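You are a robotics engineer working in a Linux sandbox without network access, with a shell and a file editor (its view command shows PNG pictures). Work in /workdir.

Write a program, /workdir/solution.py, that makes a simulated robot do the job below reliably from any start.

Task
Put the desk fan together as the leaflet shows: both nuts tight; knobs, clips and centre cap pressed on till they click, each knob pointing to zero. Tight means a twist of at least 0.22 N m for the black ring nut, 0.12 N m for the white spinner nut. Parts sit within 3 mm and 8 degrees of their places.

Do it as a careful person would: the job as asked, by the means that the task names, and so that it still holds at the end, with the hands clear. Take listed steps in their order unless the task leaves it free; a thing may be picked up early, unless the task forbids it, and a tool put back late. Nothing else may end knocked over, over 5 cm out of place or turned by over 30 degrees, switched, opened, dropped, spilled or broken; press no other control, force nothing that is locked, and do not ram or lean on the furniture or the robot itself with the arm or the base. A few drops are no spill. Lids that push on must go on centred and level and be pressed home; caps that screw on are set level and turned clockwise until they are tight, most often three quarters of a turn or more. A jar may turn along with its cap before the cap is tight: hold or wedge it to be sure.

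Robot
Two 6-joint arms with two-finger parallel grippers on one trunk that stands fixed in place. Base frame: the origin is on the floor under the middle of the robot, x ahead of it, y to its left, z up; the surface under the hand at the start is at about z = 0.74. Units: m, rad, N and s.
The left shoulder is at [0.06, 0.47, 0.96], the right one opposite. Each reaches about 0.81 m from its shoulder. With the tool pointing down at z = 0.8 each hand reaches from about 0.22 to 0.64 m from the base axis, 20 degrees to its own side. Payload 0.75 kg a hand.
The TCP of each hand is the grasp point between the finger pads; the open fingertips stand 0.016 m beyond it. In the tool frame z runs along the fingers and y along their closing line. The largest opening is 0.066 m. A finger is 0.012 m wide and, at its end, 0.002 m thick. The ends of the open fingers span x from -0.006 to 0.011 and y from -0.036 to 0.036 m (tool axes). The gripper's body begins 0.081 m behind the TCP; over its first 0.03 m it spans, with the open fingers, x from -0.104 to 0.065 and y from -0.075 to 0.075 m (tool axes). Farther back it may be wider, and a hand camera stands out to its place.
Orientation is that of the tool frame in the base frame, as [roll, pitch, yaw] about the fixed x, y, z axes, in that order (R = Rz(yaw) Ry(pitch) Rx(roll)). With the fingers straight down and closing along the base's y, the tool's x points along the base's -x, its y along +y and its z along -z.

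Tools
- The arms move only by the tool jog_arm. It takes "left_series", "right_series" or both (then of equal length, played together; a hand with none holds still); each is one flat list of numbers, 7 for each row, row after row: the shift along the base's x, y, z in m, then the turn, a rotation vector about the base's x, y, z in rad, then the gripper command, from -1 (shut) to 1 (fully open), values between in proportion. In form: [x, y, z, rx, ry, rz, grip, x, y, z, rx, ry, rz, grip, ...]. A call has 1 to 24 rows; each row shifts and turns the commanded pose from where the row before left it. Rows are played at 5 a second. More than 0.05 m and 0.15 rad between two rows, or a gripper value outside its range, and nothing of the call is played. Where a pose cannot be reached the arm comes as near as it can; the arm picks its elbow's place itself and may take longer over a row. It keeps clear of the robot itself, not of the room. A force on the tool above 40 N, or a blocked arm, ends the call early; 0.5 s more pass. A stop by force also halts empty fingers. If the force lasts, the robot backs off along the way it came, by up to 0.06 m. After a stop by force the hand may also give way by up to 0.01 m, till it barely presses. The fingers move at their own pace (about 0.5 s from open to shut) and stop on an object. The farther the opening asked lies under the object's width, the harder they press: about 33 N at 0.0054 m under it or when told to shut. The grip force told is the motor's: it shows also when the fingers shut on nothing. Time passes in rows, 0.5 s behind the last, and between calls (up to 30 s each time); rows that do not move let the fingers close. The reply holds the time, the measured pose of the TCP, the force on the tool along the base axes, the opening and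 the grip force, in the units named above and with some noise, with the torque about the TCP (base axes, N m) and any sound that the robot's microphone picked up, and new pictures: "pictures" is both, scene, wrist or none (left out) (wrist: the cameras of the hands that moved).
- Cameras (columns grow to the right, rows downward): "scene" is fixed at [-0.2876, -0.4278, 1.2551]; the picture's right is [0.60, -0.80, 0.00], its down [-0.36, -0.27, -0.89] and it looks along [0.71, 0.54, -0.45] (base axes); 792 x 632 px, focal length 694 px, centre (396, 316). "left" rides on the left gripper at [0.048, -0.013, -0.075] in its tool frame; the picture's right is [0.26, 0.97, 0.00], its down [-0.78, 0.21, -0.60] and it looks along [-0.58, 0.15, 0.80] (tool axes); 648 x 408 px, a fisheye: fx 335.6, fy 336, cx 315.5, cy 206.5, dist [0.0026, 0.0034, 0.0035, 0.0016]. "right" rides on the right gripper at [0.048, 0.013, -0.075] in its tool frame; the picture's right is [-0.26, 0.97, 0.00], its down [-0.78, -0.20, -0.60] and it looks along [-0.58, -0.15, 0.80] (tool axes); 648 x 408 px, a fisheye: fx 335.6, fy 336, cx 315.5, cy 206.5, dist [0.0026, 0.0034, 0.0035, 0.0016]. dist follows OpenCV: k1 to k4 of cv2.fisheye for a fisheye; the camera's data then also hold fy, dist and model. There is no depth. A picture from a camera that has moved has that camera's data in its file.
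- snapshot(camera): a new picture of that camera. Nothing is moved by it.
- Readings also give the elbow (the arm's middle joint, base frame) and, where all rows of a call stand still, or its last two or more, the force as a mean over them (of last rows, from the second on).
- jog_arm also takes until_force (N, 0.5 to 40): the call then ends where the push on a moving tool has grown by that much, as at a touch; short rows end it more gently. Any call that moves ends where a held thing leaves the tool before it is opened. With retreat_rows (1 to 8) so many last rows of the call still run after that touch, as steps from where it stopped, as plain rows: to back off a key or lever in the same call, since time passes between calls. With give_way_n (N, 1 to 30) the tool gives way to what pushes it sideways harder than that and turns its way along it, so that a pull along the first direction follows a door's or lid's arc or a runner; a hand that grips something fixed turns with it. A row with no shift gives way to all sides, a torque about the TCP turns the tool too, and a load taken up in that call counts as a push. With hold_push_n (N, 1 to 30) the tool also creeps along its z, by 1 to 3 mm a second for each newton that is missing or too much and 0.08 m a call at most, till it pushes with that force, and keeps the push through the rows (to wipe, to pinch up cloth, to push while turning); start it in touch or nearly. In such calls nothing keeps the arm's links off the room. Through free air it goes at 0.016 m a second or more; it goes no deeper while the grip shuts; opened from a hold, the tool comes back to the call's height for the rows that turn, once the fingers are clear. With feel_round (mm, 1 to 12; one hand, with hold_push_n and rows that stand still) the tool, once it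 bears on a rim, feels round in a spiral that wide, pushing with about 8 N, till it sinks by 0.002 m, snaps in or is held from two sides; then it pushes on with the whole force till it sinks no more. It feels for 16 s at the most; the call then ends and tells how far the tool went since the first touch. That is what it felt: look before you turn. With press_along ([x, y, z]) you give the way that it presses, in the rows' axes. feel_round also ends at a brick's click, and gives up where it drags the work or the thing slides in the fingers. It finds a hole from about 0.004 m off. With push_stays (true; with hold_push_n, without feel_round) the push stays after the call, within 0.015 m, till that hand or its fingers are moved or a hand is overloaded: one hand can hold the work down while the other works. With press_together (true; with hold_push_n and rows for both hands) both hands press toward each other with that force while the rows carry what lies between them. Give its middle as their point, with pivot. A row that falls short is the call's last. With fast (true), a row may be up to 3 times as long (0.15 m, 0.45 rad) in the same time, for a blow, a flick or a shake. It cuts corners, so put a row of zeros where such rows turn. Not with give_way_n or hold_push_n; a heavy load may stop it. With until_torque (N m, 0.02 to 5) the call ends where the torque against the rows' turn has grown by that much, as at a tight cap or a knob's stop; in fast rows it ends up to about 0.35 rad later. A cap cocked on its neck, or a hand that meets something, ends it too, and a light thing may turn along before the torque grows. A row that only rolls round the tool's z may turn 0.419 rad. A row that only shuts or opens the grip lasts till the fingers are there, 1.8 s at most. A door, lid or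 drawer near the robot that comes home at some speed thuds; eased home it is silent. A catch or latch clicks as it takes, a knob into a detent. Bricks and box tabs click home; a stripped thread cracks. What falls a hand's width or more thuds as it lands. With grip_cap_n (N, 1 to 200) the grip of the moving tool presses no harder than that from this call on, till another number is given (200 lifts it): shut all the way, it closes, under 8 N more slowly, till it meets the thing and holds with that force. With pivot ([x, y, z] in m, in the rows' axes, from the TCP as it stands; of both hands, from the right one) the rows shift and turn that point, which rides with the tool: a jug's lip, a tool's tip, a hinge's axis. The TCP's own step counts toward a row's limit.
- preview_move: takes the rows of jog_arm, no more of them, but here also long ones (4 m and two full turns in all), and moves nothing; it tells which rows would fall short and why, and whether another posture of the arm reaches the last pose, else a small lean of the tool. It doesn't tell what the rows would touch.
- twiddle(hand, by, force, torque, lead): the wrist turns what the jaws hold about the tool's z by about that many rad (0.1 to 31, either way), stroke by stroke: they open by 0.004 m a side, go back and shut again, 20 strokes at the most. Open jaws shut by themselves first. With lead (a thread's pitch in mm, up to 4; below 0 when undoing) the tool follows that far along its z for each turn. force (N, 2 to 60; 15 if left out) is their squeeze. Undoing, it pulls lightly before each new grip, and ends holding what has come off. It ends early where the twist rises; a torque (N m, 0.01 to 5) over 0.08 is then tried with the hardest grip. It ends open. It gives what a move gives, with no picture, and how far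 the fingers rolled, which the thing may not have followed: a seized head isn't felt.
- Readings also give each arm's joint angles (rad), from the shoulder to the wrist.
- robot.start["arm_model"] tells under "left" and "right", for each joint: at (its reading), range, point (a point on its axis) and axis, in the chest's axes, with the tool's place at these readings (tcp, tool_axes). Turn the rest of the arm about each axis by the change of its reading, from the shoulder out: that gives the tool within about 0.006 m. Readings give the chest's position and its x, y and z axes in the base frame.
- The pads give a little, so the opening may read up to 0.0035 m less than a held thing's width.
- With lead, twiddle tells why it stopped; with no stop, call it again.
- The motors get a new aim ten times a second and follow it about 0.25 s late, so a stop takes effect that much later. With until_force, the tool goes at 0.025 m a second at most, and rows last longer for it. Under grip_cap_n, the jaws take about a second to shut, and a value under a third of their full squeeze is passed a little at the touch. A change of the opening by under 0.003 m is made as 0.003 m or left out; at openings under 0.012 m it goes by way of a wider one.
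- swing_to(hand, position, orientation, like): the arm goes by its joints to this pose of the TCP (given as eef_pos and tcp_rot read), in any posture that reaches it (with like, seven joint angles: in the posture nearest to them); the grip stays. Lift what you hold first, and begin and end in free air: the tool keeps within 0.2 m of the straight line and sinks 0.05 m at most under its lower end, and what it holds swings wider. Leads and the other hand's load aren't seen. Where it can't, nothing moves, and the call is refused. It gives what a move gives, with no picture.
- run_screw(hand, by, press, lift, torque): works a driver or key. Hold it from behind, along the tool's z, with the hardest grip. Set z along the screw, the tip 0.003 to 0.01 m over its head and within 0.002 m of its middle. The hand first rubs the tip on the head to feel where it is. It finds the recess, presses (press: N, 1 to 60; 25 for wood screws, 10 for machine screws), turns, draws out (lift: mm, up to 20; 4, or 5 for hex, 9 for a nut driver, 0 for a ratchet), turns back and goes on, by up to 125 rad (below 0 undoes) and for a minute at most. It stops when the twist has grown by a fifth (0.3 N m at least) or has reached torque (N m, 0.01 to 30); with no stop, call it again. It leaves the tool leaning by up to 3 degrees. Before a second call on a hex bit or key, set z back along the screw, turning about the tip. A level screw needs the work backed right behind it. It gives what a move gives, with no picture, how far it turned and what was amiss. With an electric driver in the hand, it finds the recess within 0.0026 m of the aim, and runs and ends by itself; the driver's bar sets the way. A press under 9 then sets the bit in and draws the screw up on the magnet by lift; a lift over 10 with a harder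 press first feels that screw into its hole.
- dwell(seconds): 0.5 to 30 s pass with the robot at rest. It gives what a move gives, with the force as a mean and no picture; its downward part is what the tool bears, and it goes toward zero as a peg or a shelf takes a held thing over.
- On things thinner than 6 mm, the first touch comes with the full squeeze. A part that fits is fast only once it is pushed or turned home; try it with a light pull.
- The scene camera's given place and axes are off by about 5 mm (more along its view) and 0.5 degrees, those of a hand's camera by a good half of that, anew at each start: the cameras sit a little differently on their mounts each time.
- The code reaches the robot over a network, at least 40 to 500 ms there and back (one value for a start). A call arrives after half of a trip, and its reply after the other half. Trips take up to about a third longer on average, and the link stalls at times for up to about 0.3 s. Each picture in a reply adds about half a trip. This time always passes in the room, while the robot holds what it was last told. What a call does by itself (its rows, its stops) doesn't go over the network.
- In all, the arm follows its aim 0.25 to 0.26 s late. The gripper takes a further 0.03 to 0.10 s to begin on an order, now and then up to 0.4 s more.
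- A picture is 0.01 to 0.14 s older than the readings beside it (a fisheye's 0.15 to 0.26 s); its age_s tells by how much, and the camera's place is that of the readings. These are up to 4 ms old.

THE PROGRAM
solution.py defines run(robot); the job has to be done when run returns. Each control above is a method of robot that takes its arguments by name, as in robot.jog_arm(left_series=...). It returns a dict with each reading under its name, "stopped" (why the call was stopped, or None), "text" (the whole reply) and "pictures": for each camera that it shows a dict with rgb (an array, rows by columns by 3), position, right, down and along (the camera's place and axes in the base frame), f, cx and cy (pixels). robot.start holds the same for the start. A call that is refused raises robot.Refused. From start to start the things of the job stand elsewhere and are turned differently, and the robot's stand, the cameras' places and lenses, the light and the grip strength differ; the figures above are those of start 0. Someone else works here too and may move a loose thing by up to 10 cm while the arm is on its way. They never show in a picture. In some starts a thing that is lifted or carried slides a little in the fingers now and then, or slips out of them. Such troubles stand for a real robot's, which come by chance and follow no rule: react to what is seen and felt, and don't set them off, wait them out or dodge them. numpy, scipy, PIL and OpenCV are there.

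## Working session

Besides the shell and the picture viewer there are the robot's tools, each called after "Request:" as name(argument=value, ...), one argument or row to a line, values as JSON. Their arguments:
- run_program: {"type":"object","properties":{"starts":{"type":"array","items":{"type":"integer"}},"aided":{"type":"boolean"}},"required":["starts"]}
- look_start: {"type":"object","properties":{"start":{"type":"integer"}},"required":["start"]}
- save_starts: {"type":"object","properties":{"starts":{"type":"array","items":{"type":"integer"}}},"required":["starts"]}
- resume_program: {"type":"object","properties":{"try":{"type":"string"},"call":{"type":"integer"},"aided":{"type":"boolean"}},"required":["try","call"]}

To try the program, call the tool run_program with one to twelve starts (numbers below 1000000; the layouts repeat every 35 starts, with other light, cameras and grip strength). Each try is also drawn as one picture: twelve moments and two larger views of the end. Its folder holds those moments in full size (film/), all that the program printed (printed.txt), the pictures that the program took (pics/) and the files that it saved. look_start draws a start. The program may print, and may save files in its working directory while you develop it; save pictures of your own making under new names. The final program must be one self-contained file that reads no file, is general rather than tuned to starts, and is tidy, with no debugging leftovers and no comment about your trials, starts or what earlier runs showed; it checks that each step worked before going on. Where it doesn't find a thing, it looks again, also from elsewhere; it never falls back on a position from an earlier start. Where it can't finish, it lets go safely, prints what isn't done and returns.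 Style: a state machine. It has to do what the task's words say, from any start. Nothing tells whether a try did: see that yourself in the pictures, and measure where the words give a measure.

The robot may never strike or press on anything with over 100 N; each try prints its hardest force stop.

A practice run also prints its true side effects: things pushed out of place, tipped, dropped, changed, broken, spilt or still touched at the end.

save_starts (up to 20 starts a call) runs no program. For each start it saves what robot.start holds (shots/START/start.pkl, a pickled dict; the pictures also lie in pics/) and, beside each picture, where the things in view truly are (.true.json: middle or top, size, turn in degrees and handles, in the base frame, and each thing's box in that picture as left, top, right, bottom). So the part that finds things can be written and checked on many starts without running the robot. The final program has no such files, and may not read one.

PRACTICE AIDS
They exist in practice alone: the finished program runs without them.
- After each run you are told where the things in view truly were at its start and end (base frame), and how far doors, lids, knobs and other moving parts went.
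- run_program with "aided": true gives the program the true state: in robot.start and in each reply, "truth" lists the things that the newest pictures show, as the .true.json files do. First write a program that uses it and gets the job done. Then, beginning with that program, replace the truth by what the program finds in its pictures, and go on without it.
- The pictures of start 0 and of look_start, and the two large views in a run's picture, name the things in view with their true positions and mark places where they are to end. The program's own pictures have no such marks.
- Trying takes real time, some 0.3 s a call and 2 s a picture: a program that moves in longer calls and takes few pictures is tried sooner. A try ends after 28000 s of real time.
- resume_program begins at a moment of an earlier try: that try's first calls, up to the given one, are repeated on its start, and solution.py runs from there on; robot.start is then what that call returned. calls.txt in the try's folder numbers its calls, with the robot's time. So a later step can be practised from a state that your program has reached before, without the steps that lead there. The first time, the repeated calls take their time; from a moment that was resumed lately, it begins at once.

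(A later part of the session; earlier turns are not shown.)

```bash
cd /workdir && wc -l runs/037_start24/log.txt && cut -c1-175 runs/037_start24/log.txt | sed -n 1,150p
```

```text
512 runs/037_start24/log.txt
[163] == choose t=451 cpu=1
   PLAN white guard left at [556.2 224.6] lean -0 cost 0.0 MOUNT [0. 0.]
[164] == rehearse t=456 cpu=1
[165]   fan sup 0.68/352 d [ 1.5 -1.3  0.1 -0.3 -0.2 -0.2]  
[165] == approach t=461 cpu=2
[166]   loose sup 0.86/372 d [ 1.3 -0.3  0.4 -0.2  0.1  0. ] at [557.5 224.2 748.4] yaw -4 tilt 0 TRUE [554. 227. 772.] yaw 176.0 tilt 0
[167]   loose sup 0.89/253 d [ 0.7  0.4  0.   0.2 -0.2  0.1] at [558.2 224.7 748.4] yaw -4 tilt 0 TRUE [554. 227. 772.] yaw 176.0 tilt 0
[167] == take t=468 cpu=3
[177]   shut [  1.9 -74.5  46.8] F=[11.8 -4.1 -0.2] gap=2.3 
[178]   held sup 0.83/193 d [-1.2 -0.1 -0.3 -0.1  0.7 -2.1]  
[178] == offer t=486 cpu=4
[179]   held sup 0.81/193 d [ 0.   0.1 -0.3  0.1  0.1 -0.1]  
[179]   fan sup 0.54/253 d [-0.3 -0.3 -0.1  0.1  0.1  0.1] part-seat [-1.5 -0.1 68.3  0.1 -0.1 -0.4] TRUE [358.   6. 928.] yaw -175.0 tilt 1
[180] == insert t=494 cpu=4
[184]   held sup 0.83/177 d [ 0.1  0.  -0.1  0.2 -0.4  1.2]  
[184]   fan sup 0.53/268 d [ 0.2  0.5  0.4 -0.1 -0.1 -0.3] part-seat [-0.2  0.2  8.7  0.4 -0.5  1.4] TRUE-seat [-0.9  0.5  8.7] yaw 2 tilt 1
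[192]   aimed [ 0.1  2.   2.7  7.6 -4.5  1.7] F=[ 3.8 -4.1 -2.4] gap=2.3 TRUE-seat [-0.9  2.5  7.7] yaw -0 tilt 1
[194]   probed 1.4 F=[-4.2  4.7  3.4] gap=2.7 TRUE-seat [0.1 1.5 5.7] yaw -0 tilt 5
[195]   held sup 0.83/170 d [-0.3 -2.7  6.8 -5.   0.2  0.1]  
[195]   fan sup 0.52/278 d [ 0.8 -1.1  0.7 -0.1 -0.2  0.2] part-seat [ 0.9 -1.   6.8 -4.9 -0.2  0. ] TRUE-seat [0.1 1.5 5.7] yaw -0 tilt 5
[203]   held sup 0.82/168 d [ 0.   1.8 -3.9  2.7  0.4 -0. ]  
[203]   fan sup 0.55/241 d [-0.7  1.1 -0.7  0.1  0.2  0.2] part-seat [-0.3  0.2  4.9  3.2 -0.6 -0.3] TRUE-seat [-0.9 -1.5  4.7] yaw -0 tilt 4
[211]   aimed [ -0.5  -1.4   4.6 -16.4   7.9   2.1] F=[-0.4  0.3 -2.8] gap=2.3 TRUE-seat [-0.9 -0.9  7.7] yaw -0 tilt 1
[213]   probed 0.9 F=[-4.7  6.9  5.1] gap=2.7 TRUE-seat [-0.9  0.1  5.7] yaw -1 tilt 5
[214]   held sup 0.83/158 d [-0.6 -2.3  6.3 -4.4 -0.6 -0.5]  
[214]   fan sup 0.57/272 d [ 0.   0.8  0.1 -0.   0.   0.2] part-seat [ 0.  -2.8  6.4 -5.3 -0.2 -0.8] TRUE-seat [-0.9  0.1  5.7] yaw -1 tilt 5
[220]   held sup 0.82/165 d [ 0.8  1.6 -3.8  2.4  0.5  0.9]  
[220]   fan sup 0.58/252 d [ 0.1 -0.2 -0.3 -0.   0.1  0. ] part-seat [1.2 2.1 5.6 2.4 0.7 1.2] TRUE-seat [1.1 1.1 5.7] yaw 1 tilt 3
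[226]   aimed [-0.   0.3  4.3 -2.3 -3.3 -0.8] F=[ 3.9 -6.1 -1.5] gap=2.3 TRUE-seat [-0.9  1.1  5.7] yaw -1 tilt 3
[228]   probed 0.9 F=[-2.1  4.2  6.5] gap=2.7 TRUE-seat [-0.9  1.1  5.7] yaw -1 tilt 4
[229]   held sup 0.83/153 d [-0.1 -2.3  5.7 -4.2 -1.1 -0.7]  
[229]   fan sup 0.48/261 d [ 0.1 -0.1 -0.1  0.1  0.  -0. ] part-seat [-0.6 -0.7  6.  -4.5 -1.1 -0.6] TRUE-seat [-0.9  1.1  5.7] yaw -1 tilt 4
[238]   held sup 0.83/159 d [ 0.7  1.9 -4.1  2.9 -0.7  0.2]  
[238]   fan sup 0.55/244 d [ 0.1  0.3 -0.   0.  -0.1  0.2] part-seat [-0.7  0.2  5.6  2.8 -0.7 -0.1] TRUE-seat [-0.9 -0.9  5.7] yaw -0 tilt 4
[246]   aimed [ 1.2  2.1  3.5 -2.3  2.6  0.9] F=[ 0.6  0.2 -3.2] gap=2.7 TRUE-seat [1.1 2.1 5.7] yaw -0 tilt 3
[248]   probed 1.4 F=[ 0.7 -0.3  6.1] gap=3.0 TRUE-seat [2.1 3.1 4.7] yaw -0 tilt 3
[249]   held sup 0.79/157 d [-1.1 -2.1  4.8 -3.5  0.1 -1.6]  
[249]   fan sup 0.58/259 d [ 0.6  1.3  0.1 -0.1 -0.1  0.5] part-seat [ 1.3  0.7  5.4 -3.4  0.5 -1.6] TRUE-seat [2.1 3.1 4.7] yaw -0 tilt 3
[253]   held sup 0.83/158 d [-0.1  2.2 -4.7  3.4  1.   1.4]  
[253]   fan sup 0.55/253 d [-0.3 -0.1  0.1  0.1  0.   0.2] part-seat [0.8 2.4 6.  3.1 1.1 1.2] TRUE-seat [1.1 2.1 5.7] yaw 2 tilt 4
[261]   aimed [  0.4  -0.5   4.7 -22.3  15.2   0.4] F=[ 7.7 -9.3 -1.5] gap=2.3 TRUE-seat [1.1 1.1 5.7] yaw 1 tilt 2
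[263]   probed 0.5 F=[1.  0.2 7.6] gap=2.7 TRUE-seat [0.1 1.1 0.7] yaw -0 tilt 2
[264]   held sup 0.81/135 d [ 0.2 -0.7  1.9 -1.3 -1.  -2.9]  
[264]   fan sup 0.54/246 d [ 0.3  0.1 -0.2  0.   0.   0. ] part-seat [-0.2 -0.8  1.8 -2.6  0.  -2.9] TRUE-seat [0.1 1.1 0.7] yaw -0 tilt 2
[266]   seated -0.2 F=[-0.6  2.2  8. ] gap=2.7 TRUE-seat [0.1 2.1 1.7] yaw -0 tilt 4
[268] == inspect t=616 cpu=15
[269]   fan sup 0.59/243 d [-0.2 -0.1  0.2 -0.  -0.  -0.2]  
[269]   on fan sup 0.84/141 d [ 0.1 -0.9  0.  -0.4  0.2 -0.3]  TRUE-seat [ 0.1  0.1 -0.3] yaw -0 tilt 0
[269] == choose t=618 cpu=16
   PLAN ring nut left at [569.4 358.9] lean -0 cost 0.7 MOUNT [0. 0.]
[269] == approach t=618 cpu=16
[270]   loose sup 0.88/137 d [-0.   0.7  0.1  0.  -1.2  0. ] at [569.4 359.6 747.4] yaw 0 tilt 1 TRUE [563. 362. 753.] yaw -2.0 tilt 0
[271]   loose sup 0.79/133 d [-0.7  0.2  1.2 -0.1  0.1 -0. ] at [568.7 359.7 748.6] yaw -0 tilt 1 TRUE [563. 362. 753.] yaw -2.0 tilt 0
[271] == take t=626 cpu=16
[282]   shut [-0.3 -0.4 17.1] F=[11.  -2.7 -0.2] gap=38.4 
[283]   held sup 0.80/106 d [ 0.2  0.1 -0.3  0.6 -0.7  0. ]  
[283] == offer t=644 cpu=17
[284]   held sup 0.81/105 d [-0.1  0.2 -0.3  1.1 -0.3 -0. ]  
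[284]   fan sup 0.83/231 d [-1.3  1.2  0.  -0.  -0.  -0.3] part-seat [-1.  -0.6 57.9  1.2  0.1  0.2] TRUE-seat [ 0.1 -0.9 58.5] yaw 0 tilt 1
[285] == insert t=652 cpu=17
[289]   held sup 0.80/96 d [ 0.1 -0.1  0.1 -0.4  0.  -0. ]  
[289]   fan sup 0.77/203 d [-0.1 -0.2  0.3 -0.2 -0.   0.1] part-seat [ 0.1  0.5 15.9 -0.2 -0.1  0.2] TRUE-seat [ 0.1  0.1 16.5] yaw 0 tilt 3
[291]   aimed [-0.   0.4  1.6 -2.1  0.9  2.9] F=[-4.5  6.   1.1] gap=37.6 TRUE-seat [ 0.1  0.1 15.5] yaw 0 tilt 3
[293]   probed 0.8 F=[0.3 0.  3.1] gap=37.6 TRUE-seat [0.1 0.1 8.5] yaw 0 tilt 3
[294]   held sup 0.84/95 d [-0.  -0.   0.   0.1 -0.2  0. ]  
[294]   fan sup 0.78/202 d [-0.3 -0.   0.3  0.   0.1 -0.1] part-seat [ 0.   0.4  7.4 -0.4 -0.4  0.3] TRUE-seat [0.1 0.1 8.5] yaw 0 tilt 3
[296]   seated -0.8 F=[ 2.5 -2.2  6. ] gap=37.6 TRUE-seat [-0.9 -0.3  5.5] yaw 0 tilt 0
[296] == catch_thread t=663 cpu=17
[300]   first stroke 95.1 F=[ 4.2 -6.8  7.9] gap=38.4 TRUE-seat [ 0.1 -0.3  4.5] yaw 0 tilt 0
[303]   fan sup 0.76/228 d [ 0.2  0.8 -0.3  0.2 -0.   0.3]  
[303]   on fan sup 0.74/126 d [0.  0.7 4.6 0.  0.  0. ]  TRUE-seat [ 0.1 -0.3  4.5] yaw 0 tilt 0
[313]   stroke 1 98.1 2.49 F=[ 3.8 -5.9  7.9] gap=39.1 
[316]   fan sup 0.79/226 d [ 0.3 -0.3  0.1 -0.2 -0.1 -0. ]  
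[316]   on fan sup 0.73/95 d [-0.   0.5  4.1 -0.  -0.   0. ]  TRUE-seat [ 0.1 -0.3  3.5] yaw 0 tilt 0
[326]   stroke 2 97.6 2.49 F=[-4.9  8.1  3.9] gap=39.5 
[329]   fan sup 0.77/223 d [-0.1  0.  -0.1  0.1  0.  -0. ]  
[329]   on fan sup 0.80/98 d [ 0.   0.6  3.2 -0.  -0.   0. ]  TRUE-seat [ 0.1 -0.3  3.5] yaw 0 tilt 0
[333]   stroke 3 96.7 2.49 F=[-1.   1.6  7.6] gap=38.4 
[336]   fan sup 0.76/225 d [ 0.2  0.2  0.2  0.  -0.   0. ]  
[336]   on fan sup 0.79/98 d [ 0.1  0.7  2.4 -0.   0.  -0. ]  TRUE-seat [ 0.1 -0.3  2.5] yaw 0 tilt 0
[341]   stroke 4 95.9 2.49 F=[-1.1  0.9  4. ] gap=39.1 
[344]   fan sup 0.78/215 d [-0.  -0.  -0.1  0.1  0.  -0.2]  
[344]   on fan sup 0.75/97 d [ 0.   0.5  1.8 -0.  -0.  -0. ]  TRUE-seat [ 0.1 -0.3  1.5] yaw 0 tilt 0
[347]   stroke 5 95.3 2.49 F=[-0.7  0.6  7. ] gap=39.5 
[350]   fan sup 0.71/221 d [-0.1  1.1 -0.1  0.2 -0.   1.1]  
[350]   on fan sup 0.70/127 d [-0.  -0.1  1.6  0.1 -0.   0. ]  TRUE-seat [0.1 0.7 0.5] yaw 0 tilt 0
[360]   stroke 6 95.1 2.49 F=[-6.5  8.1  1.8] gap=38.4 
[363]   fan sup 0.78/226 d [ 0.4  0.8 -0.   0.1 -0.1  1.2]  
[363]   on fan sup 0.68/127 d [ 0.1 -0.1  0.9  0.1 -0.   0. ]  TRUE-seat [ 0.1 -0.3  0.5] yaw 0 tilt 0
[369] !! stopped in row 8 (left hand): the torque grew by the amount asked; the commanded pose is now the measured one
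[369]   stroke 7 94.4 -0.24 F=[-1.3  2.1  0.1] gap=38.8 
[369] == tighten t=820 cpu=19
[371]   twist -0.051 -0.242 F=[-6.3  9.7  2.1] gap=38.0 
[372]   twist 0.088 -0.21 F=[-7.8 11.8  1.5] gap=38.0 
[373]   twist 0.072 -0.167 F=[-4.8  4.4  2.5] gap=38.0 
[374]   twist 0.142 -0.126 F=[-3.6  6.8  2.9] gap=38.0 
[375]   twist 0.124 -0.098 F=[-3.5  4.4  1.8] gap=38.0 
[376]   twist 0.163 -0.057 F=[-1.   0.6  4.2] gap=38.0 
[377]   twist 0.244 -0.033 F=[-4.2  4.3  2.1] gap=38.0 
[378]   twist 0.244 -0.015 F=[ 0.2 -2.   5.7] gap=38.0 
[379]   twist 0.26 0.001 F=[-0.9 -0.1  3.8] gap=38.0 
[380]   twist 0.26 0.016 F=[-1.1  1.   2.7] gap=38.0 
[381]   twist 0.299 0.034 F=[-4.7  6.9  0.5] gap=38.0 
[382]   twist 0.276 0.045 F=[-2.   0.6  2.5] gap=38.0 
[386]   fan sup 0.76/257 d [-0.1 -0.5  0.1 -0.2 -0.   0.1]  
[386]   on fan sup 0.79/113 d [ 0.1 -0.2  0.4  0.1  0.   0. ]  TRUE-seat [ 0.1 -0.3 -0.5] yaw 0 tilt 0
[396] !! stopped in row 3 (left hand): the torque grew by the amount asked; the commanded pose is now the measured one
[396]   stroke 8 93.9 -2.44 F=[ 5.8 -9.   2.7] gap=39.5 
[396] == tighten t=858 cpu=19
[398]   twist -0.101 -2.451 F=[ 3.2 -3.   0.7] gap=38.8 
[399]   twist 0.113 -2.425 F=[-3.6  4.   0.9] gap=38.8 
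[400]   twist 0.164 -2.394 F=[-5.4  6.4 -0.5] gap=38.8 
[401]   twist 0.125 -2.365 F=[-4.7  5.7  0.2] gap=38.8 
[402]   twist 0.198 -2.329 F=[-4.7  5.6  1.9] gap=38.8 
[403]   twist 0.216 -2.307 F=[-4.2  5.4  0.2] gap=38.8 
[404]   twist 0.223 -2.29 F=[-0.2  0.4  2.2] gap=38.8 
[405]   twist 0.304 -2.268 F=[-0.7 -0.5  2.5] gap=38.8 
[406]   twist 0.274 -2.262 F=[ 1.  -0.9  1.4] gap=38.8 
[407]   twist 0.304 -2.247 F=[-5.1  5.7  1. ] gap=38.8 
[408]   twist 0.333 -2.233 F=[-5.   6.5  0.8] gap=38.8 
[410] == inspect t=875 cpu=19
[411]   fan sup 0.71/301 d [ 0.   0.8 -0.1 -0.2  0.   0.6]  
[411]   on fan sup 0.89/94 d [ 0.   0.  -0.4  1.7  0.   0. ]  TRUE-seat [-0.9 -0.3 -0.5] yaw 0 tilt 0
[411] == choose t=877 cpu=19
   PLAN spacer left at [300.7 185.4] lean -0 cost 0.4 MOUNT [0. 0.]
[411] == approach t=877 cpu=20
[412]   loose sup 0.92/144 d [ 0.7 -1.4 -0.1  0.  -0.8  0. ] at [301.3 184.  747.9] yaw 0 tilt 1 TRUE [297. 184. 752.] yaw -97.0 tilt 0
[413]   loose sup 0.86/143 d [-0.  -0.   0.  -0.1 -0.1 -0. ] at [301.3 184.  747.9] yaw -0 tilt 1 TRUE [297. 184. 752.] yaw -97.0 tilt 0
[413] == take t=886 cpu=21
[424]   shut [ 2.5  0.7 17.7] F=[-0.3  1.1  1.8] gap=14.8 
[425]   held sup 0.77/97 d [ 0.4  0.1  2.2 -0.5 -0.7 -0. ]  
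[425] == offer t=905 cpu=21
[426]   held sup 0.63/97 d [ 0.   0.  -0.4 -0.1 -0.3 -0. ]  
[426]   fan sup 0.80/332 d [-0.1 -1.5  0.2 -0.1 -0.3 -0.4] part-seat [ 1.5  3.  51.6  0.2 -0.4  0.3] TRUE-seat [ 1.1  2.7 51.3] yaw 0 tilt 1
[426] == insert t=911 cpu=22
[429]   held sup 0.63/97 d [ 0.2 -0.1 -0.4  0.   0.2  0. ]  
[429]   fan sup 0.82/327 d [ 0.1 -0.3  0.  -0.1 -0.1 -0. ] part-seat [ 0.8 -0.5 42.7  0.3  0.2  0. ] TRUE-seat [ 0.1 -0.3 42.3] yaw 0 tilt 1
[433]   aimed [ 0.5  0.1  4.4 -1.5 -6.4 -0.1] F=[-0.3  1.2 -2.7] gap=14.8 TRUE-seat [-0.9 -0.3 43.3] yaw 0 tilt 1
[435]   probed -1.7 F=[ 0.4 -1.2  2.7] gap=14.8 TRUE-seat [-0.9 -0.3 31.3] yaw 0 tilt 1
[436]   held sup 0.78/45 d [ 0.1 -0.3 -0.5  0.2 -0.   0. ]  
[436]   fan sup 0.80/299 d [-0.1  0.1 -0.   0.  -0.  -0.1] part-seat [ 0.2 -0.3 30.3  0.1 -0.4  0.1] TRUE-seat [-0.9 -0.3 30.3] yaw 0 tilt 1
[438]   seated -0.1 F=[0.5 1.2 6. ] gap=14.8 TRUE-seat [ 0.1 -0.3  0.3] yaw 0 tilt 1
[440] == inspect t=929 cpu=22
[441]   fan sup 0.78/354 d [ 0.1 -0.2  0.  -0.1  0.1 -0. ]  
[441]   on fan sup 0.82/57 d [-0.3 -0.3  0.7 -0.3 -1.   0. ]  TRUE-seat [ 0.1 -0.3 -0.7] yaw 0 tilt 0
[441] == choose t=931 cpu=22
   PLAN propeller left at [342.8 347.9] lean -0 cost 0.0 MOUNT [0. 0.]
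[441] == approach t=931 cpu=22
[442]   loose sup 0.87/240 d [ 1.3  0.2  0.4  0.3 -0.4 -0.3] at [344.1 348.  746.4] yaw 62 tilt 0 TRUE [341. 354. 758.] yaw 61.0 tilt 0
[443]   loose sup 0.83/220 d [ 0.  -0.8  1.  -0.  -0.   0.1] at [344.1 347.2 747.4] yaw 62 tilt 0 TRUE [341. 354. 758.] yaw 61.0 tilt 0
```

```bash
cd /workdir && cut -c1-165 runs/037_start24/log.txt | sed -n 150,345p | grep -v "== insert\|== offer\|== approach\|== choose"
```

```text
[443]   loose sup 0.83/220 d [ 0.  -0.8  1.  -0.  -0.   0.1] at [344.1 347.2 747.4] yaw 62 tilt 0 TRUE [341. 354. 758.] yaw 61.0 tilt 0
[443] == take t=940 cpu=24
[451]   shut [ 3.1  0.  31. ] F=[ 1.1  1.9 12.4] gap=28.9 
[452]   held sup 0.71/186 d [-0.8 -0.6  0.7 -4.4  0.5  0.3]  
[453]   held sup 0.72/186 d [-0.1  0.   0.1 -0.2  0.1 -0.1]  
[453]   fan sup 0.41/364 d [-0.5  0.8  0.2  0.2  0.1  0.5] part-seat [-4.2 -2.4 42.1 -0.6  0.1 -0.8] TRUE-seat [-3.2 -4.1 43. ] yaw 0 tilt 0
[461]   held sup 0.73/186 d [-0.  -0.1  0.1 -0.1 -0.1 -0. ]  
[461]   fan sup 0.43/360 d [-0.   0.   0.1  0.  -0.  -0. ] part-seat [-0.8 -0.1 34.4 -0.2  0.2 -0.1] TRUE-seat [-0.1 -1.1 35. ] yaw 1 tilt 1
[465]   aimed [ 0.3 -0.2  1.6 -1.2 -0.8  7.3] F=[ 4.6 -8.7 -2.2] gap=28.9 TRUE-seat [ 1.  -2.2 33. ] yaw 2 tilt 1
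[467]   probed 4.9 F=[  9.7 -15.2   1.9] gap=28.9 TRUE-seat [ 2.  -3.2 30. ] yaw 2 tilt 0
[468]   held sup 0.73/185 d [-0.1  0.   0.1 -0.   0.  -0.1]  
[468]   fan sup 0.41/362 d [ 0.1  0.4  0.   0.1 -0.   0. ] part-seat [ 0.9 -1.5 29.  -0.4 -0.2  0.3] TRUE-seat [ 1.9 -3.1 30. ] yaw 1 tilt 0
[471]   held sup 0.73/185 d [-0.2  0.1  0.3 -0.2  0.2 -0.1]  
[471]   fan sup 0.41/370 d [-0.  -0.3 -0.  -0.1  0.  -0. ] part-seat [ 0.7 -0.4 34.3 -0.   0.  -0. ] TRUE-seat [ 1.9 -2.1 35. ] yaw 1 tilt 1
[479]   aimed [-0.1  1.5 -1.1  7.2  3.5  4. ] F=[ 4.8 -7.6  2.2] gap=28.9 TRUE-seat [ 1.  -0.2 29. ] yaw 2 tilt 1
[481]   probed -3.7 F=[  5.9 -10.1   2.9] gap=28.9 TRUE-seat [ 0.8 -1.1 21. ] yaw 0 tilt 3
[482]   held sup 0.67/188 d [ 0.4 -0.9  0.2 -3.1 -1.8 -1.2]  
[482]   fan sup 0.44/308 d [ 0.1 -0.   0.  -0.1  0.   0. ] part-seat [ 0.1  0.3 20.5 -2.5 -1.6 -1.1] TRUE-seat [ 0.8 -1.1 21. ] yaw 0 tilt 3
[484]   seated -0.2 F=[ 3.3 -6.   7.8] gap=28.9 TRUE-seat [ 0.8 -1.1  0. ] yaw 0 tilt 2
[486] == inspect t=1002 cpu=25
[487]   fan sup 0.65/310 d [-0.2 -0.3 -0.1 -0.1 -0.  -0. ]  
[487]   on fan sup 0.78/155 d [-0.  -0.3 -0.9 -0.2 -0.1  3. ]  TRUE-seat [ 1.1 -1.3  0. ] yaw 4 tilt 0
   PLAN spinner nut left at [478.2 452.9] lean -0 cost 0.1 FERRY [496. 400.]
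[488]   loose sup 0.90/68 d [-0.7  0.  -1.1  4.1 -1.3  4.6] at [477.4 449.5 744.5] yaw 93 tilt 24 TRUE [472. 456. 752.] yaw 14.0 tilt 27
[489]   loose sup 0.89/68 d [-0.2  0.1  0.9 -1.9  2.7  0.1] at [477.2 449.6 745.3] yaw 90 tilt 26 TRUE [472. 456. 752.] yaw 14.0 tilt 27
[489] == take t=1012 cpu=26
[498]   shut [-4.3  0.4 18.8] F=[ 7.6  0.  -0.6] gap=22.8 
[499]   held sup 0.60/41 d [ 0.1  0.   0.2  0.3  0.1 -0.1]  
[499] == put_down t=1028 cpu=27
[506]   loose sup 0.95/68 d [  0.4   0.4  -0.1   3.7  -0.5 149.7] at [496.  402.3 748.4] yaw 0 tilt 0 TRUE [490. 403. 755.] yaw 138.0 tilt 0
   PLAN spinner nut left at [496.  402.2] lean -0 cost 0.2 MOUNT [0. 0.]
[507]   loose sup 0.80/68 d [  0.9  -1.2  -1.8   0.   -0.6 149.9] at [496.9 401.1 746.5] yaw 0 tilt 0 TRUE [490. 403. 755.] yaw 138.0 tilt 0
[508]   loose sup 0.82/68 d [ -1.   -0.2   1.4  -0.7  -0.1 150. ] at [495.9 400.9 747.9] yaw 0 tilt 1 TRUE [490. 403. 755.] yaw 138.0 tilt 0
[508] == take t=1050 cpu=27
[517]   shut [ 0.3  0.4 20.7] F=[1.9 1.1 1.2] gap=22.8 
[518]   held sup 0.76/39 d [0.5 0.1 0.2 0.3 0.1 0. ]  
[520]   held sup 0.76/38 d [-0.  -0.1  0.2 -0.1  0.1  0. ]  
[520]   fan sup 0.85/155 d [ 0.8  1.2  0.  -0.3 -0.4 -0.2] part-seat [-4.9 -1.8 21.   0.3  0.4 -0.3] TRUE-seat [-3.9 -2.3 21.2] yaw 0 tilt 0
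[523]   held sup 0.72/38 d [ 0.   0.  -0.1 -0.  -0.1  0. ]  
[523]   fan sup 0.86/161 d [-0.3 -0.2  0.1  0.1  0.   0. ] part-seat [ 1.1  0.2 13.3 -0.2 -0.3 -0.2] TRUE-seat [ 1.1 -0.3 13.2] yaw 0 tilt 1
[525]   aimed [ 0.2  0.3  4.5 -4.5 -1.9  1.9] F=[  8.6 -12.5  -0.8] gap=22.8 TRUE-seat [ 0.1 -0.3 14.2] yaw 0 tilt 1
[527]   probed 1.4 F=[ 3.9 -5.9 11.2] gap=22.8 TRUE-seat [ 0.1 -0.3  7.2] yaw 0 tilt 0
[528]   held sup 0.76/38 d [ 0.1  0.4  0.4  0.  -0.2  0. ]  
[528]   fan sup 0.83/151 d [-0.2 -0.1  0.3 -0.   0.3  0.1] part-seat [-0.3  0.2  7.5 -0.1 -0.2  0.1] TRUE-seat [ 0.1 -0.3  7.2] yaw 0 tilt 0
[529]   seated 0.5 F=[ 3.9 -5.9 11.2] gap=22.8 TRUE-seat [ 0.1 -0.3  7.2] yaw 0 tilt 0
[529] == catch_thread t=1081 cpu=28
[533]   first stroke 139.3 F=[-0.8  0.8  5.9] gap=22.8 TRUE-seat [-0.9  0.7  6.2] yaw 0 tilt 0
[535]   pulled 0.5 F=[ -3.6   3.8 -11.6] gap=22.8 TRUE-seat [-0.9 -0.3  7.2] yaw 0 tilt 0
[539]   fan sup 0.82/179 d [ 0.7  0.5 -0.5  0.3 -0.  -0.1]  
[539]   on fan sup 0.83/68 d [-0.3  0.5  6.7 -0.  -0.  -0. ]  TRUE-seat [ 0.1 -0.3  6.2] yaw 0 tilt 0
[549]   stroke 1 141.2 2.49 F=[ 0.7 -1.1  5.2] gap=23.6 
[552]   fan sup 0.82/176 d [0.  0.2 0.1 0.1 0.  0. ]  
[552]   on fan sup 0.79/68 d [-0.2  0.3  6.3  0.  -0.  -0. ]  TRUE-seat [ 0.1 -0.3  5.2] yaw 0 tilt 0
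[555]   stroke 2 140.8 2.5 F=[-7.1  9.5  0.3] gap=23.6 
[558]   fan sup 0.80/177 d [ 0.2 -0.2  0.1 -0.1 -0.1  0. ]  
[558]   on fan sup 0.76/68 d [-0.3  0.3  5.1  0.  -0.   0. ]  TRUE-seat [ 0.1 -0.3  4.2] yaw 0 tilt 0
[563]   stroke 3 139.6 2.49 F=[ 2.7 -5.8  7. ] gap=23.2 
[566]   fan sup 0.82/181 d [0.1 0.1 0.2 0.  0.  0.1]  
[566]   on fan sup 0.81/68 d [-0.2  0.2  4.2  0.  -0.   0. ]  TRUE-seat [ 0.1 -0.3  3.2] yaw 0 tilt 0
[576]   stroke 4 138.7 2.49 F=[-7.1 10.5  2.3] gap=23.6 
[579]   fan sup 0.83/179 d [ 0.   0.4  0.   0.1  0.  -0.2]  
[579]   on fan sup 0.81/68 d [-0.3  0.3  3.2  0.  -0.  -0. ]  TRUE-seat [-0.9 -0.3  2.2] yaw 0 tilt 0
[589]   stroke 5 137.7 2.49 F=[-2.3  2.3  5.4] gap=23.6 
[592]   fan sup 0.83/177 d [ 0.1 -0.1 -0.   0.   0.1  0.3]  
[592]   on fan sup 0.82/68 d [-0.3  0.2  2.3  0.  -0.  -0. ]  TRUE-seat [ 0.1 -0.3  1.2] yaw 0 tilt 0
[597]   stroke 6 136.8 2.5 F=[-5.2  7.   0.3] gap=23.2 
[600]   fan sup 0.82/177 d [ 0.4  0.  -0.2  0.  -0.1  0. ]  
[600]   on fan sup 0.84/68 d [-0.2  0.2  1.3 -0.  -0.  -0. ]  TRUE-seat [-0.9 -0.3  0.2] yaw 0 tilt 0
[610] !! stopped in row 8 (left hand): the torque grew by the amount asked; the commanded pose is now the measured one
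[610]   stroke 7 135.8 0.27 F=[-2.1  4.  -1.1] gap=22.8 
[610] == tighten t=1243 cpu=30
[612]   twist -0.075 0.268 F=[-6.6 10.1  0.2] gap=22.0 
[613]   twist 0.136 0.289 F=[-7.9 11.3 -0.2] gap=22.0 
[614]   twist 0.189 0.309 F=[-2.5  4.2  4.2] gap=22.0 
[615]   twist 0.213 0.314 F=[-5.1  7.2  2. ] gap=22.0 
[617] == inspect t=1252 cpu=30
[618]   fan sup 0.84/196 d [-0.1 -1.6  0.3 -0.   0.3  0.2]  
[618]   on fan sup 0.85/46 d [-0.4  0.   0.6 -0.7  1.  -0. ]  TRUE-seat [ 0.1 -0.3  0.2] yaw 0 tilt 0
   PLAN teal guard right at [ 476.6 -247.1] lean 10 cost 0.1 MOUNT [0. 0.]
[619] == rehearse t=1258 cpu=30
[620]   fan sup 0.83/310 d [ 0.1  1.2  0.2 -0.1  0.5  0. ]  
[621]   loose sup 0.76/150 d [ 1.   0.  -0.8  0.1  0.1 -0.1] at [ 477.7 -247.1  747.2] yaw 83 tilt 0 TRUE [ 478. -245.  770.] yaw -6.0 tilt 0
[622]   loose sup 0.74/139 d [-0.5 -0.  -0.  -0.1  0.2  0.1] at [ 477.2 -247.1  747.2] yaw 83 tilt 0 TRUE [ 478. -245.  770.] yaw -6.0 tilt 0
[622] == take t=1271 cpu=32
[630]   shut [ 9.1  0.2 51.7] F=[-4.8 -4.2  8.6] gap=18.6 
[631]   held sup 0.75/113 d [ 0.2 -0.8  0.3 -0.1 -0.  -0.8]  
[632]   held sup 0.76/113 d [-0.  -0.   0.1 -0.   0.1  0. ]  
[632]   fan sup 0.62/222 d [-0.  -0.2 -0.  -0.  -0.   0.1] part-seat [-2.6  0.4 37.2  0.2 -0.1  0.2] TRUE-seat [-2.9  0.7 36.7] yaw -0 tilt 0
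[638]   held sup 0.76/113 d [-0.   0.  -0.1  0.  -0.  -0. ]  
[638]   fan sup 0.48/165 d [ 0.2  0.1 -0.  -0.   0.   0. ] part-seat [-0.2 -0.9 17.2 -0.2  0.3  0.1] TRUE-seat [ 0.1 -0.3 17.7] yaw -0 tilt 1
[641]   aimed [-0.1  0.   2.2 -0.5 -3.7  0.3] F=[ 1.   1.5 -4.3] gap=18.6 TRUE-seat [ 0.1  0.7 14.7] yaw -0 tilt 0
[643]   probed 5.1 F=[ 2.   2.2 13.7] gap=18.6 TRUE-seat [ 1.1  0.7 11.7] yaw -0 tilt 0
[644]   held sup 0.74/113 d [-0.1 -0.1  0.1  0.   0.1  0. ]  
[644]   fan sup 0.44/153 d [-0.1  0.2  0.  -0.  -0.  -0. ] part-seat [ 0.8  0.7 11.7  0.2 -0.4  0.1] TRUE-seat [ 1.1  0.7 11.7] yaw -0 tilt 0
[653]   held sup 0.74/112 d [ 0.  0.  0. -0.  0. -0.]  
[653]   fan sup 0.48/177 d [-0.1  0.1 -0.  -0.   0.   0. ] part-seat [ 1.9 -0.2 18.5  0.2 -0.2 -0.3] TRUE-seat [ 2.1  0.7 18.7] yaw -1 tilt 0
[661]   aimed [ 0.7 -0.1  3.9 -2.6 -2.1  1.3] F=[ -7.  -10.   -2.3] gap=18.6 TRUE-seat [ 1.1  0.7 16.7] yaw -0 tilt 0
[663]   probed -0.9 F=[0.9 3.4 3.7] gap=18.6 TRUE-seat [1.1 0.7 5.7] yaw -0 tilt 0
[664]   held sup 0.72/79 d [ 0.1  0.  -0.2 -0.1  0.  -0.1]  
[664]   fan sup 0.55/119 d [ 0.1  0.1  0.1 -0.   0.  -0. ] part-seat [ 0.7  0.2  5.4 -0.  -0.2  0. ] TRUE-seat [1.1 0.7 5.7] yaw -0 tilt 0
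[666]   seated -0.7 F=[3.7 6.6 9.3] gap=18.6 TRUE-seat [ 1.1  0.7 -0.3] yaw -0 tilt 0
[668] == inspect t=1339 cpu=34
[669]   fan sup 0.83/36 d [-0.2 -0.3 -0.3  0.   0.  -0. ]  
[669]   on fan sup 0.74/81 d [ 0.6  0.2 -0.   0.4 -0.4  0.1]  TRUE-seat [ 1.1  0.7 -0.3] yaw -0 tilt 0
   PLAN clip left at [336.4 176.8] lean 10 cost 0.8 MOUNT [-59.6 -59.6]
[671]   loose sup 0.96/62 d [ 2.   1.3 -2.1  0.1 -0.3 -0. ] at [338.4 178.1 745.7] yaw -0 tilt 0 TRUE [333. 178. 754.] yaw -149.0 tilt 0
[672]   loose sup 0.96/62 d [-0.8 -0.4  2.2 -0.4  0.2 -0. ] at [337.6 177.7 747.9] yaw -0 tilt 0 TRUE [333. 178. 754.] yaw -149.0 tilt 0
[672] == take t=1365 cpu=47
[675]   shut [ 4.5  0.3 21.2] F=[ 1.1 -1.1  2.8] gap=11.8 
[676]   held sup 0.96/28 d [0.4 0.3 0.3 0.2 0.2 0. ]  
[677]   held sup 0.84/28 d [ 0.  -0.  -0.1  0.2 -0.   0. ]  
[677]   fan sup 0.79/74 d [ 2.1 -1.2 -0.3  0.  -0.   0.1] part-seat [-2.3  0.3 20.8  0.2 -0.1 -0.2] TRUE-seat [-1.7  1.2 21.7] yaw 0 tilt 1
[681]   held sup 0.95/28 d [ 0.1 -0.  -0.1  0.   0.   0. ]  
[681]   fan sup 0.76/56 d [ 0.   0.1  1.3 -0.1 -0.2 -0. ] part-seat [ 1.3 -0.2 10.3  0.  -0.1 -0.1] TRUE-seat [ 1.3  1.2 11.7] yaw 0 tilt 1
[686]   aimed [-0.  -0.4  2.6  0.4  2.4 -0.5] F=[-4.   6.9  0.5] gap=11.8 TRUE-seat [ 0.3  1.2 11.7] yaw 0 tilt 1
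[688]   probed -2.0 F=[-0.5  0.6  2.5] gap=11.8 TRUE-seat [0.3 1.2 1.7] yaw 0 tilt 1
[689]   held sup 0.95/12 d [-0.  -0.1  0.   0.   0.   0. ]  
[689]   fan sup 0.63/42 d [ 0.3  0.5  0.4  0.  -0.1  0.3] part-seat [ 0.6 -0.4 -0.5  0.   0.  -0.4] TRUE-seat [0.3 1.2 0.7] yaw 0 tilt 1
[690]   seated -2.0 F=[-0.5  0.6  2.5] gap=11.8 TRUE-seat [0.3 1.2 0.7] yaw 0 tilt 1
[690] == press t=1390 cpu=47
[691]   bear 4 F=[-1.5  2.8  9.3] gap=11.8 
[692]   bear 8 F=[-2.7  4.5 14.6] gap=11.8 
[693]   bear 12 F=[-0.5  2.1 19.2] gap=11.8 
[694] !! heard: snap
[694]   bear 16 F=[-1.   2.3 21.7] gap=11.8 
[696] == inspect t=1400 cpu=47
[697]   fan sup 0.71/100 d [-0.8 -0.7 -0.9  0.  -0.1 -0.5]  
[697]   on fan sup 0.87/42 d [ 0.5  0.1 -0.1  0.9  0.1  0. ]  TRUE-seat [ 1.3  1.2 -0.3] yaw 0 tilt 0
   PLAN clip right at [ 299. -163.] lean 10 cost 0.8 MOUNT [ 59.6 -59.6]
[699]   loose sup 0.97/62 d [ 0.4 -0.8 -1.6  0.  -0.3 -0. ] at [ 299.4 -163.8  746.3] yaw -0 tilt 0 TRUE [ 298. -163.  754.] yaw -155.0 tilt 0
[700]   loose sup 0.97/62 d [-1.2  0.2  2.1  0.1  0.2  0. ] at [ 298.2 -163.6  748.4] yaw -0 tilt 0 TRUE [ 298. -163.  754.] yaw -155.0 tilt 0
[700] == take t=1421 cpu=55
[711]   shut [ 4.  -0.7 19.6] F=[ 2.7  4.3 -0.3] gap=11.8 
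[712]   held sup 0.96/27 d [ 0.9 -0.9 -0.2 -0.   0.   0. ]  
[713]   held sup 0.78/27 d [-0.  -0.1  0.1 -0.1  0.  -0. ]  
[713]   fan sup 0.81/76 d [-1.1  2.1 -0.2  0.   0.2  0. ] part-seat [ 1.9 -1.6 19.7 -0.3 -0.5 -0.1] TRUE-seat [ 0.7 -1.1 20.7] yaw 0 tilt 0
[717]   held sup 0.77/27 d [-0.   0.1 -0.1  0.1  0.1 -0. ]  
[717]   fan sup 0.74/52 d [-0.5  0.1  0.6  0.1  0.1  0.3] part-seat [-0.6  0.4  9.3 -0.3 -0.3 -0.1] TRUE-seat [-1.3  0.9 10.7] yaw 0 tilt 0
[724]   aimed [-0.3 -0.3  3.9  5.5 -4.7  4.1] F=[ 2.8  4.3 -1.9] gap=11.8 TRUE-seat [-1.3 -0.1 12.7] yaw 0 tilt 1
[726]   probed 4.9 F=[ 0.1  0.9 14.6] gap=11.8 TRUE-seat [-3.3 -0.1  7.7] yaw 0 tilt 1
[727]   held sup 0.64/28 d [-0.1 -0.1  0.2  0.   0.1  0. ]  
[727]   fan sup 0.75/45 d [-0.2  0.3 -0.1  0.1  0.1 -0.3] part-seat [-0.6 -0.2  7.   0.8 -0.3  0.3] TRUE-seat [-3.3 -0.1  7.7] yaw 0 tilt 1
[731]   held sup 0.84/28 d [ 0.1  0.  -0.1  0.1  0.1  0. ]  
[731]   fan sup 0.79/60 d [-0.1  0.5 -0.6  0.2  0.1  0.4] part-seat [-1.   0.2 12.8  1.  -0.  -0.6] TRUE-seat [-2.3  0.9 13.7] yaw 0 tilt 1
[739]   aimed [-0.1  0.7  2.2 -2.6  1.9  2.2] F=[-1.4 -3.6  0.2] gap=11.8 TRUE-seat [-1.3  0.9 10.7] yaw 0 tilt 1
[741]   probed 0.9 F=[2.3 2.3 3.6] gap=11.8 TRUE-seat [-1.3  0.9  2.7] yaw 0 tilt 1
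[742]   held sup 0.91/15 d [ 1.7  1.4 -2.5 -0.5 -0.1  0. ]  
[742]   fan sup 0.79/42 d [-0.4 -0.1  1.   0.  -0.  -0. ] part-seat [ 2.8  2.  -0.7 -0.3 -0.1  0.2] TRUE-seat [-1.3  0.9  2.7] yaw 0 tilt 1
[746]   held sup 0.79/27 d [-0.8 -0.5  0.8 -0.   0.2  0. ]  
[746]   fan sup 0.81/55 d [ 0.3  0.1 -0.6  0.   0.1 -0. ] part-seat [-0.7 -0.7 13.1  0.4 -0.1 -0.1] TRUE-seat [-2.3 -1.1 15.7] yaw 0 tilt 1
[753]   aimed [-0.1  0.4  2.2 -4.7  0.3 -0.6] F=[1.4 1.4 1.5] gap=11.8 TRUE-seat [-1.3 -1.1 12.7] yaw 0 tilt 1
[755]   probed 2.6 F=[0.8 1.5 5.5] gap=11.8 TRUE-seat [-0.3  0.9  6.7] yaw 0 tilt 1
[756]   held sup 0.64/26 d [-0.2 -0.1  0.3  0.1  0.1  0. ]  
[756]   fan sup 0.76/45 d [-0.5  0.4  0.   0.1  0.1 -0.1] part-seat [ 1.5  0.9  4.7  0.1 -0.  -0. ] TRUE-seat [-0.3  0.9  6.7] yaw 0 tilt 1
[758]   seated -1.1 F=[1.6 2.8 3.9] gap=11.8 TRUE-seat [-0.3  0.9  2.7] yaw 0 tilt 1
[758] == press t=1499 cpu=57
[759]   bear 4 F=[-2.7 -3.   3.4] gap=11.8 
[760]   bear 8 F=[-1.1 -1.6 13. ] gap=11.8 
[761]   bear 12 F=[ 1.6  2.1 17.6] gap=11.8 
[762] !! heard: snap
[762]   bear 16 F=[ 2.4  3.2 18.4] gap=11.8 
[764] == inspect t=1509 cpu=57
[765]   fan sup 0.72/96 d [-0.5 -1.4 -0.6 -0.1  0.  -0. ]  
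[765]   on fan sup 0.73/62 d [ 0.6 -0.2  0.6  0.  -1.  -0. ]  TRUE-seat [-0.3  0.9 -0.3] yaw 0 tilt 0
   PLAN clip right at [ 340.8 -106.1] lean -20 cost 1.9 MOUNT [59.6 59.6]
[766]   loose sup 0.97/62 d [ 5.   1.2 -2.  -0.  -0.1  0. ] at [ 345.8 -104.9  746.1] yaw -0 tilt 0 TRUE [312. -57. 883.] yaw -107.0 tilt 0
[767]   loose sup 0.78/62 d [  -5.3   -2.7   13.9    0.  -179.9    0.8] at [ 340.5 -107.6  760. ] yaw 166 tilt 180 TRUE [ 342. -105.  754.] yaw -62.0 tilt 0
   PLAN clip right at [299.5 -95.5] lean 48 cost 2.0 FERRY [ 400. -176.]
[769]   loose sup 0.96/62 d [-1.   6.1 -1.8  0.1  0.  -0. ] at [298.5 -89.4 746.2] yaw -0 tilt 0 TRUE [298. -94. 754.] yaw 169.0 tilt 0
[770]   loose sup 0.88/62 d [-1.2 -3.2  2.4  0.1  0.  -0. ] at [297.3 -92.6 748.6] yaw -0 tilt 0 TRUE [298. -94. 754.] yaw 169.0 tilt 0
[770] == take t=1537 cpu=64
[778]   shut [ 8.2 -0.8 18. ] F=[-3.5 -3.7  6.4] gap=11.8 
```

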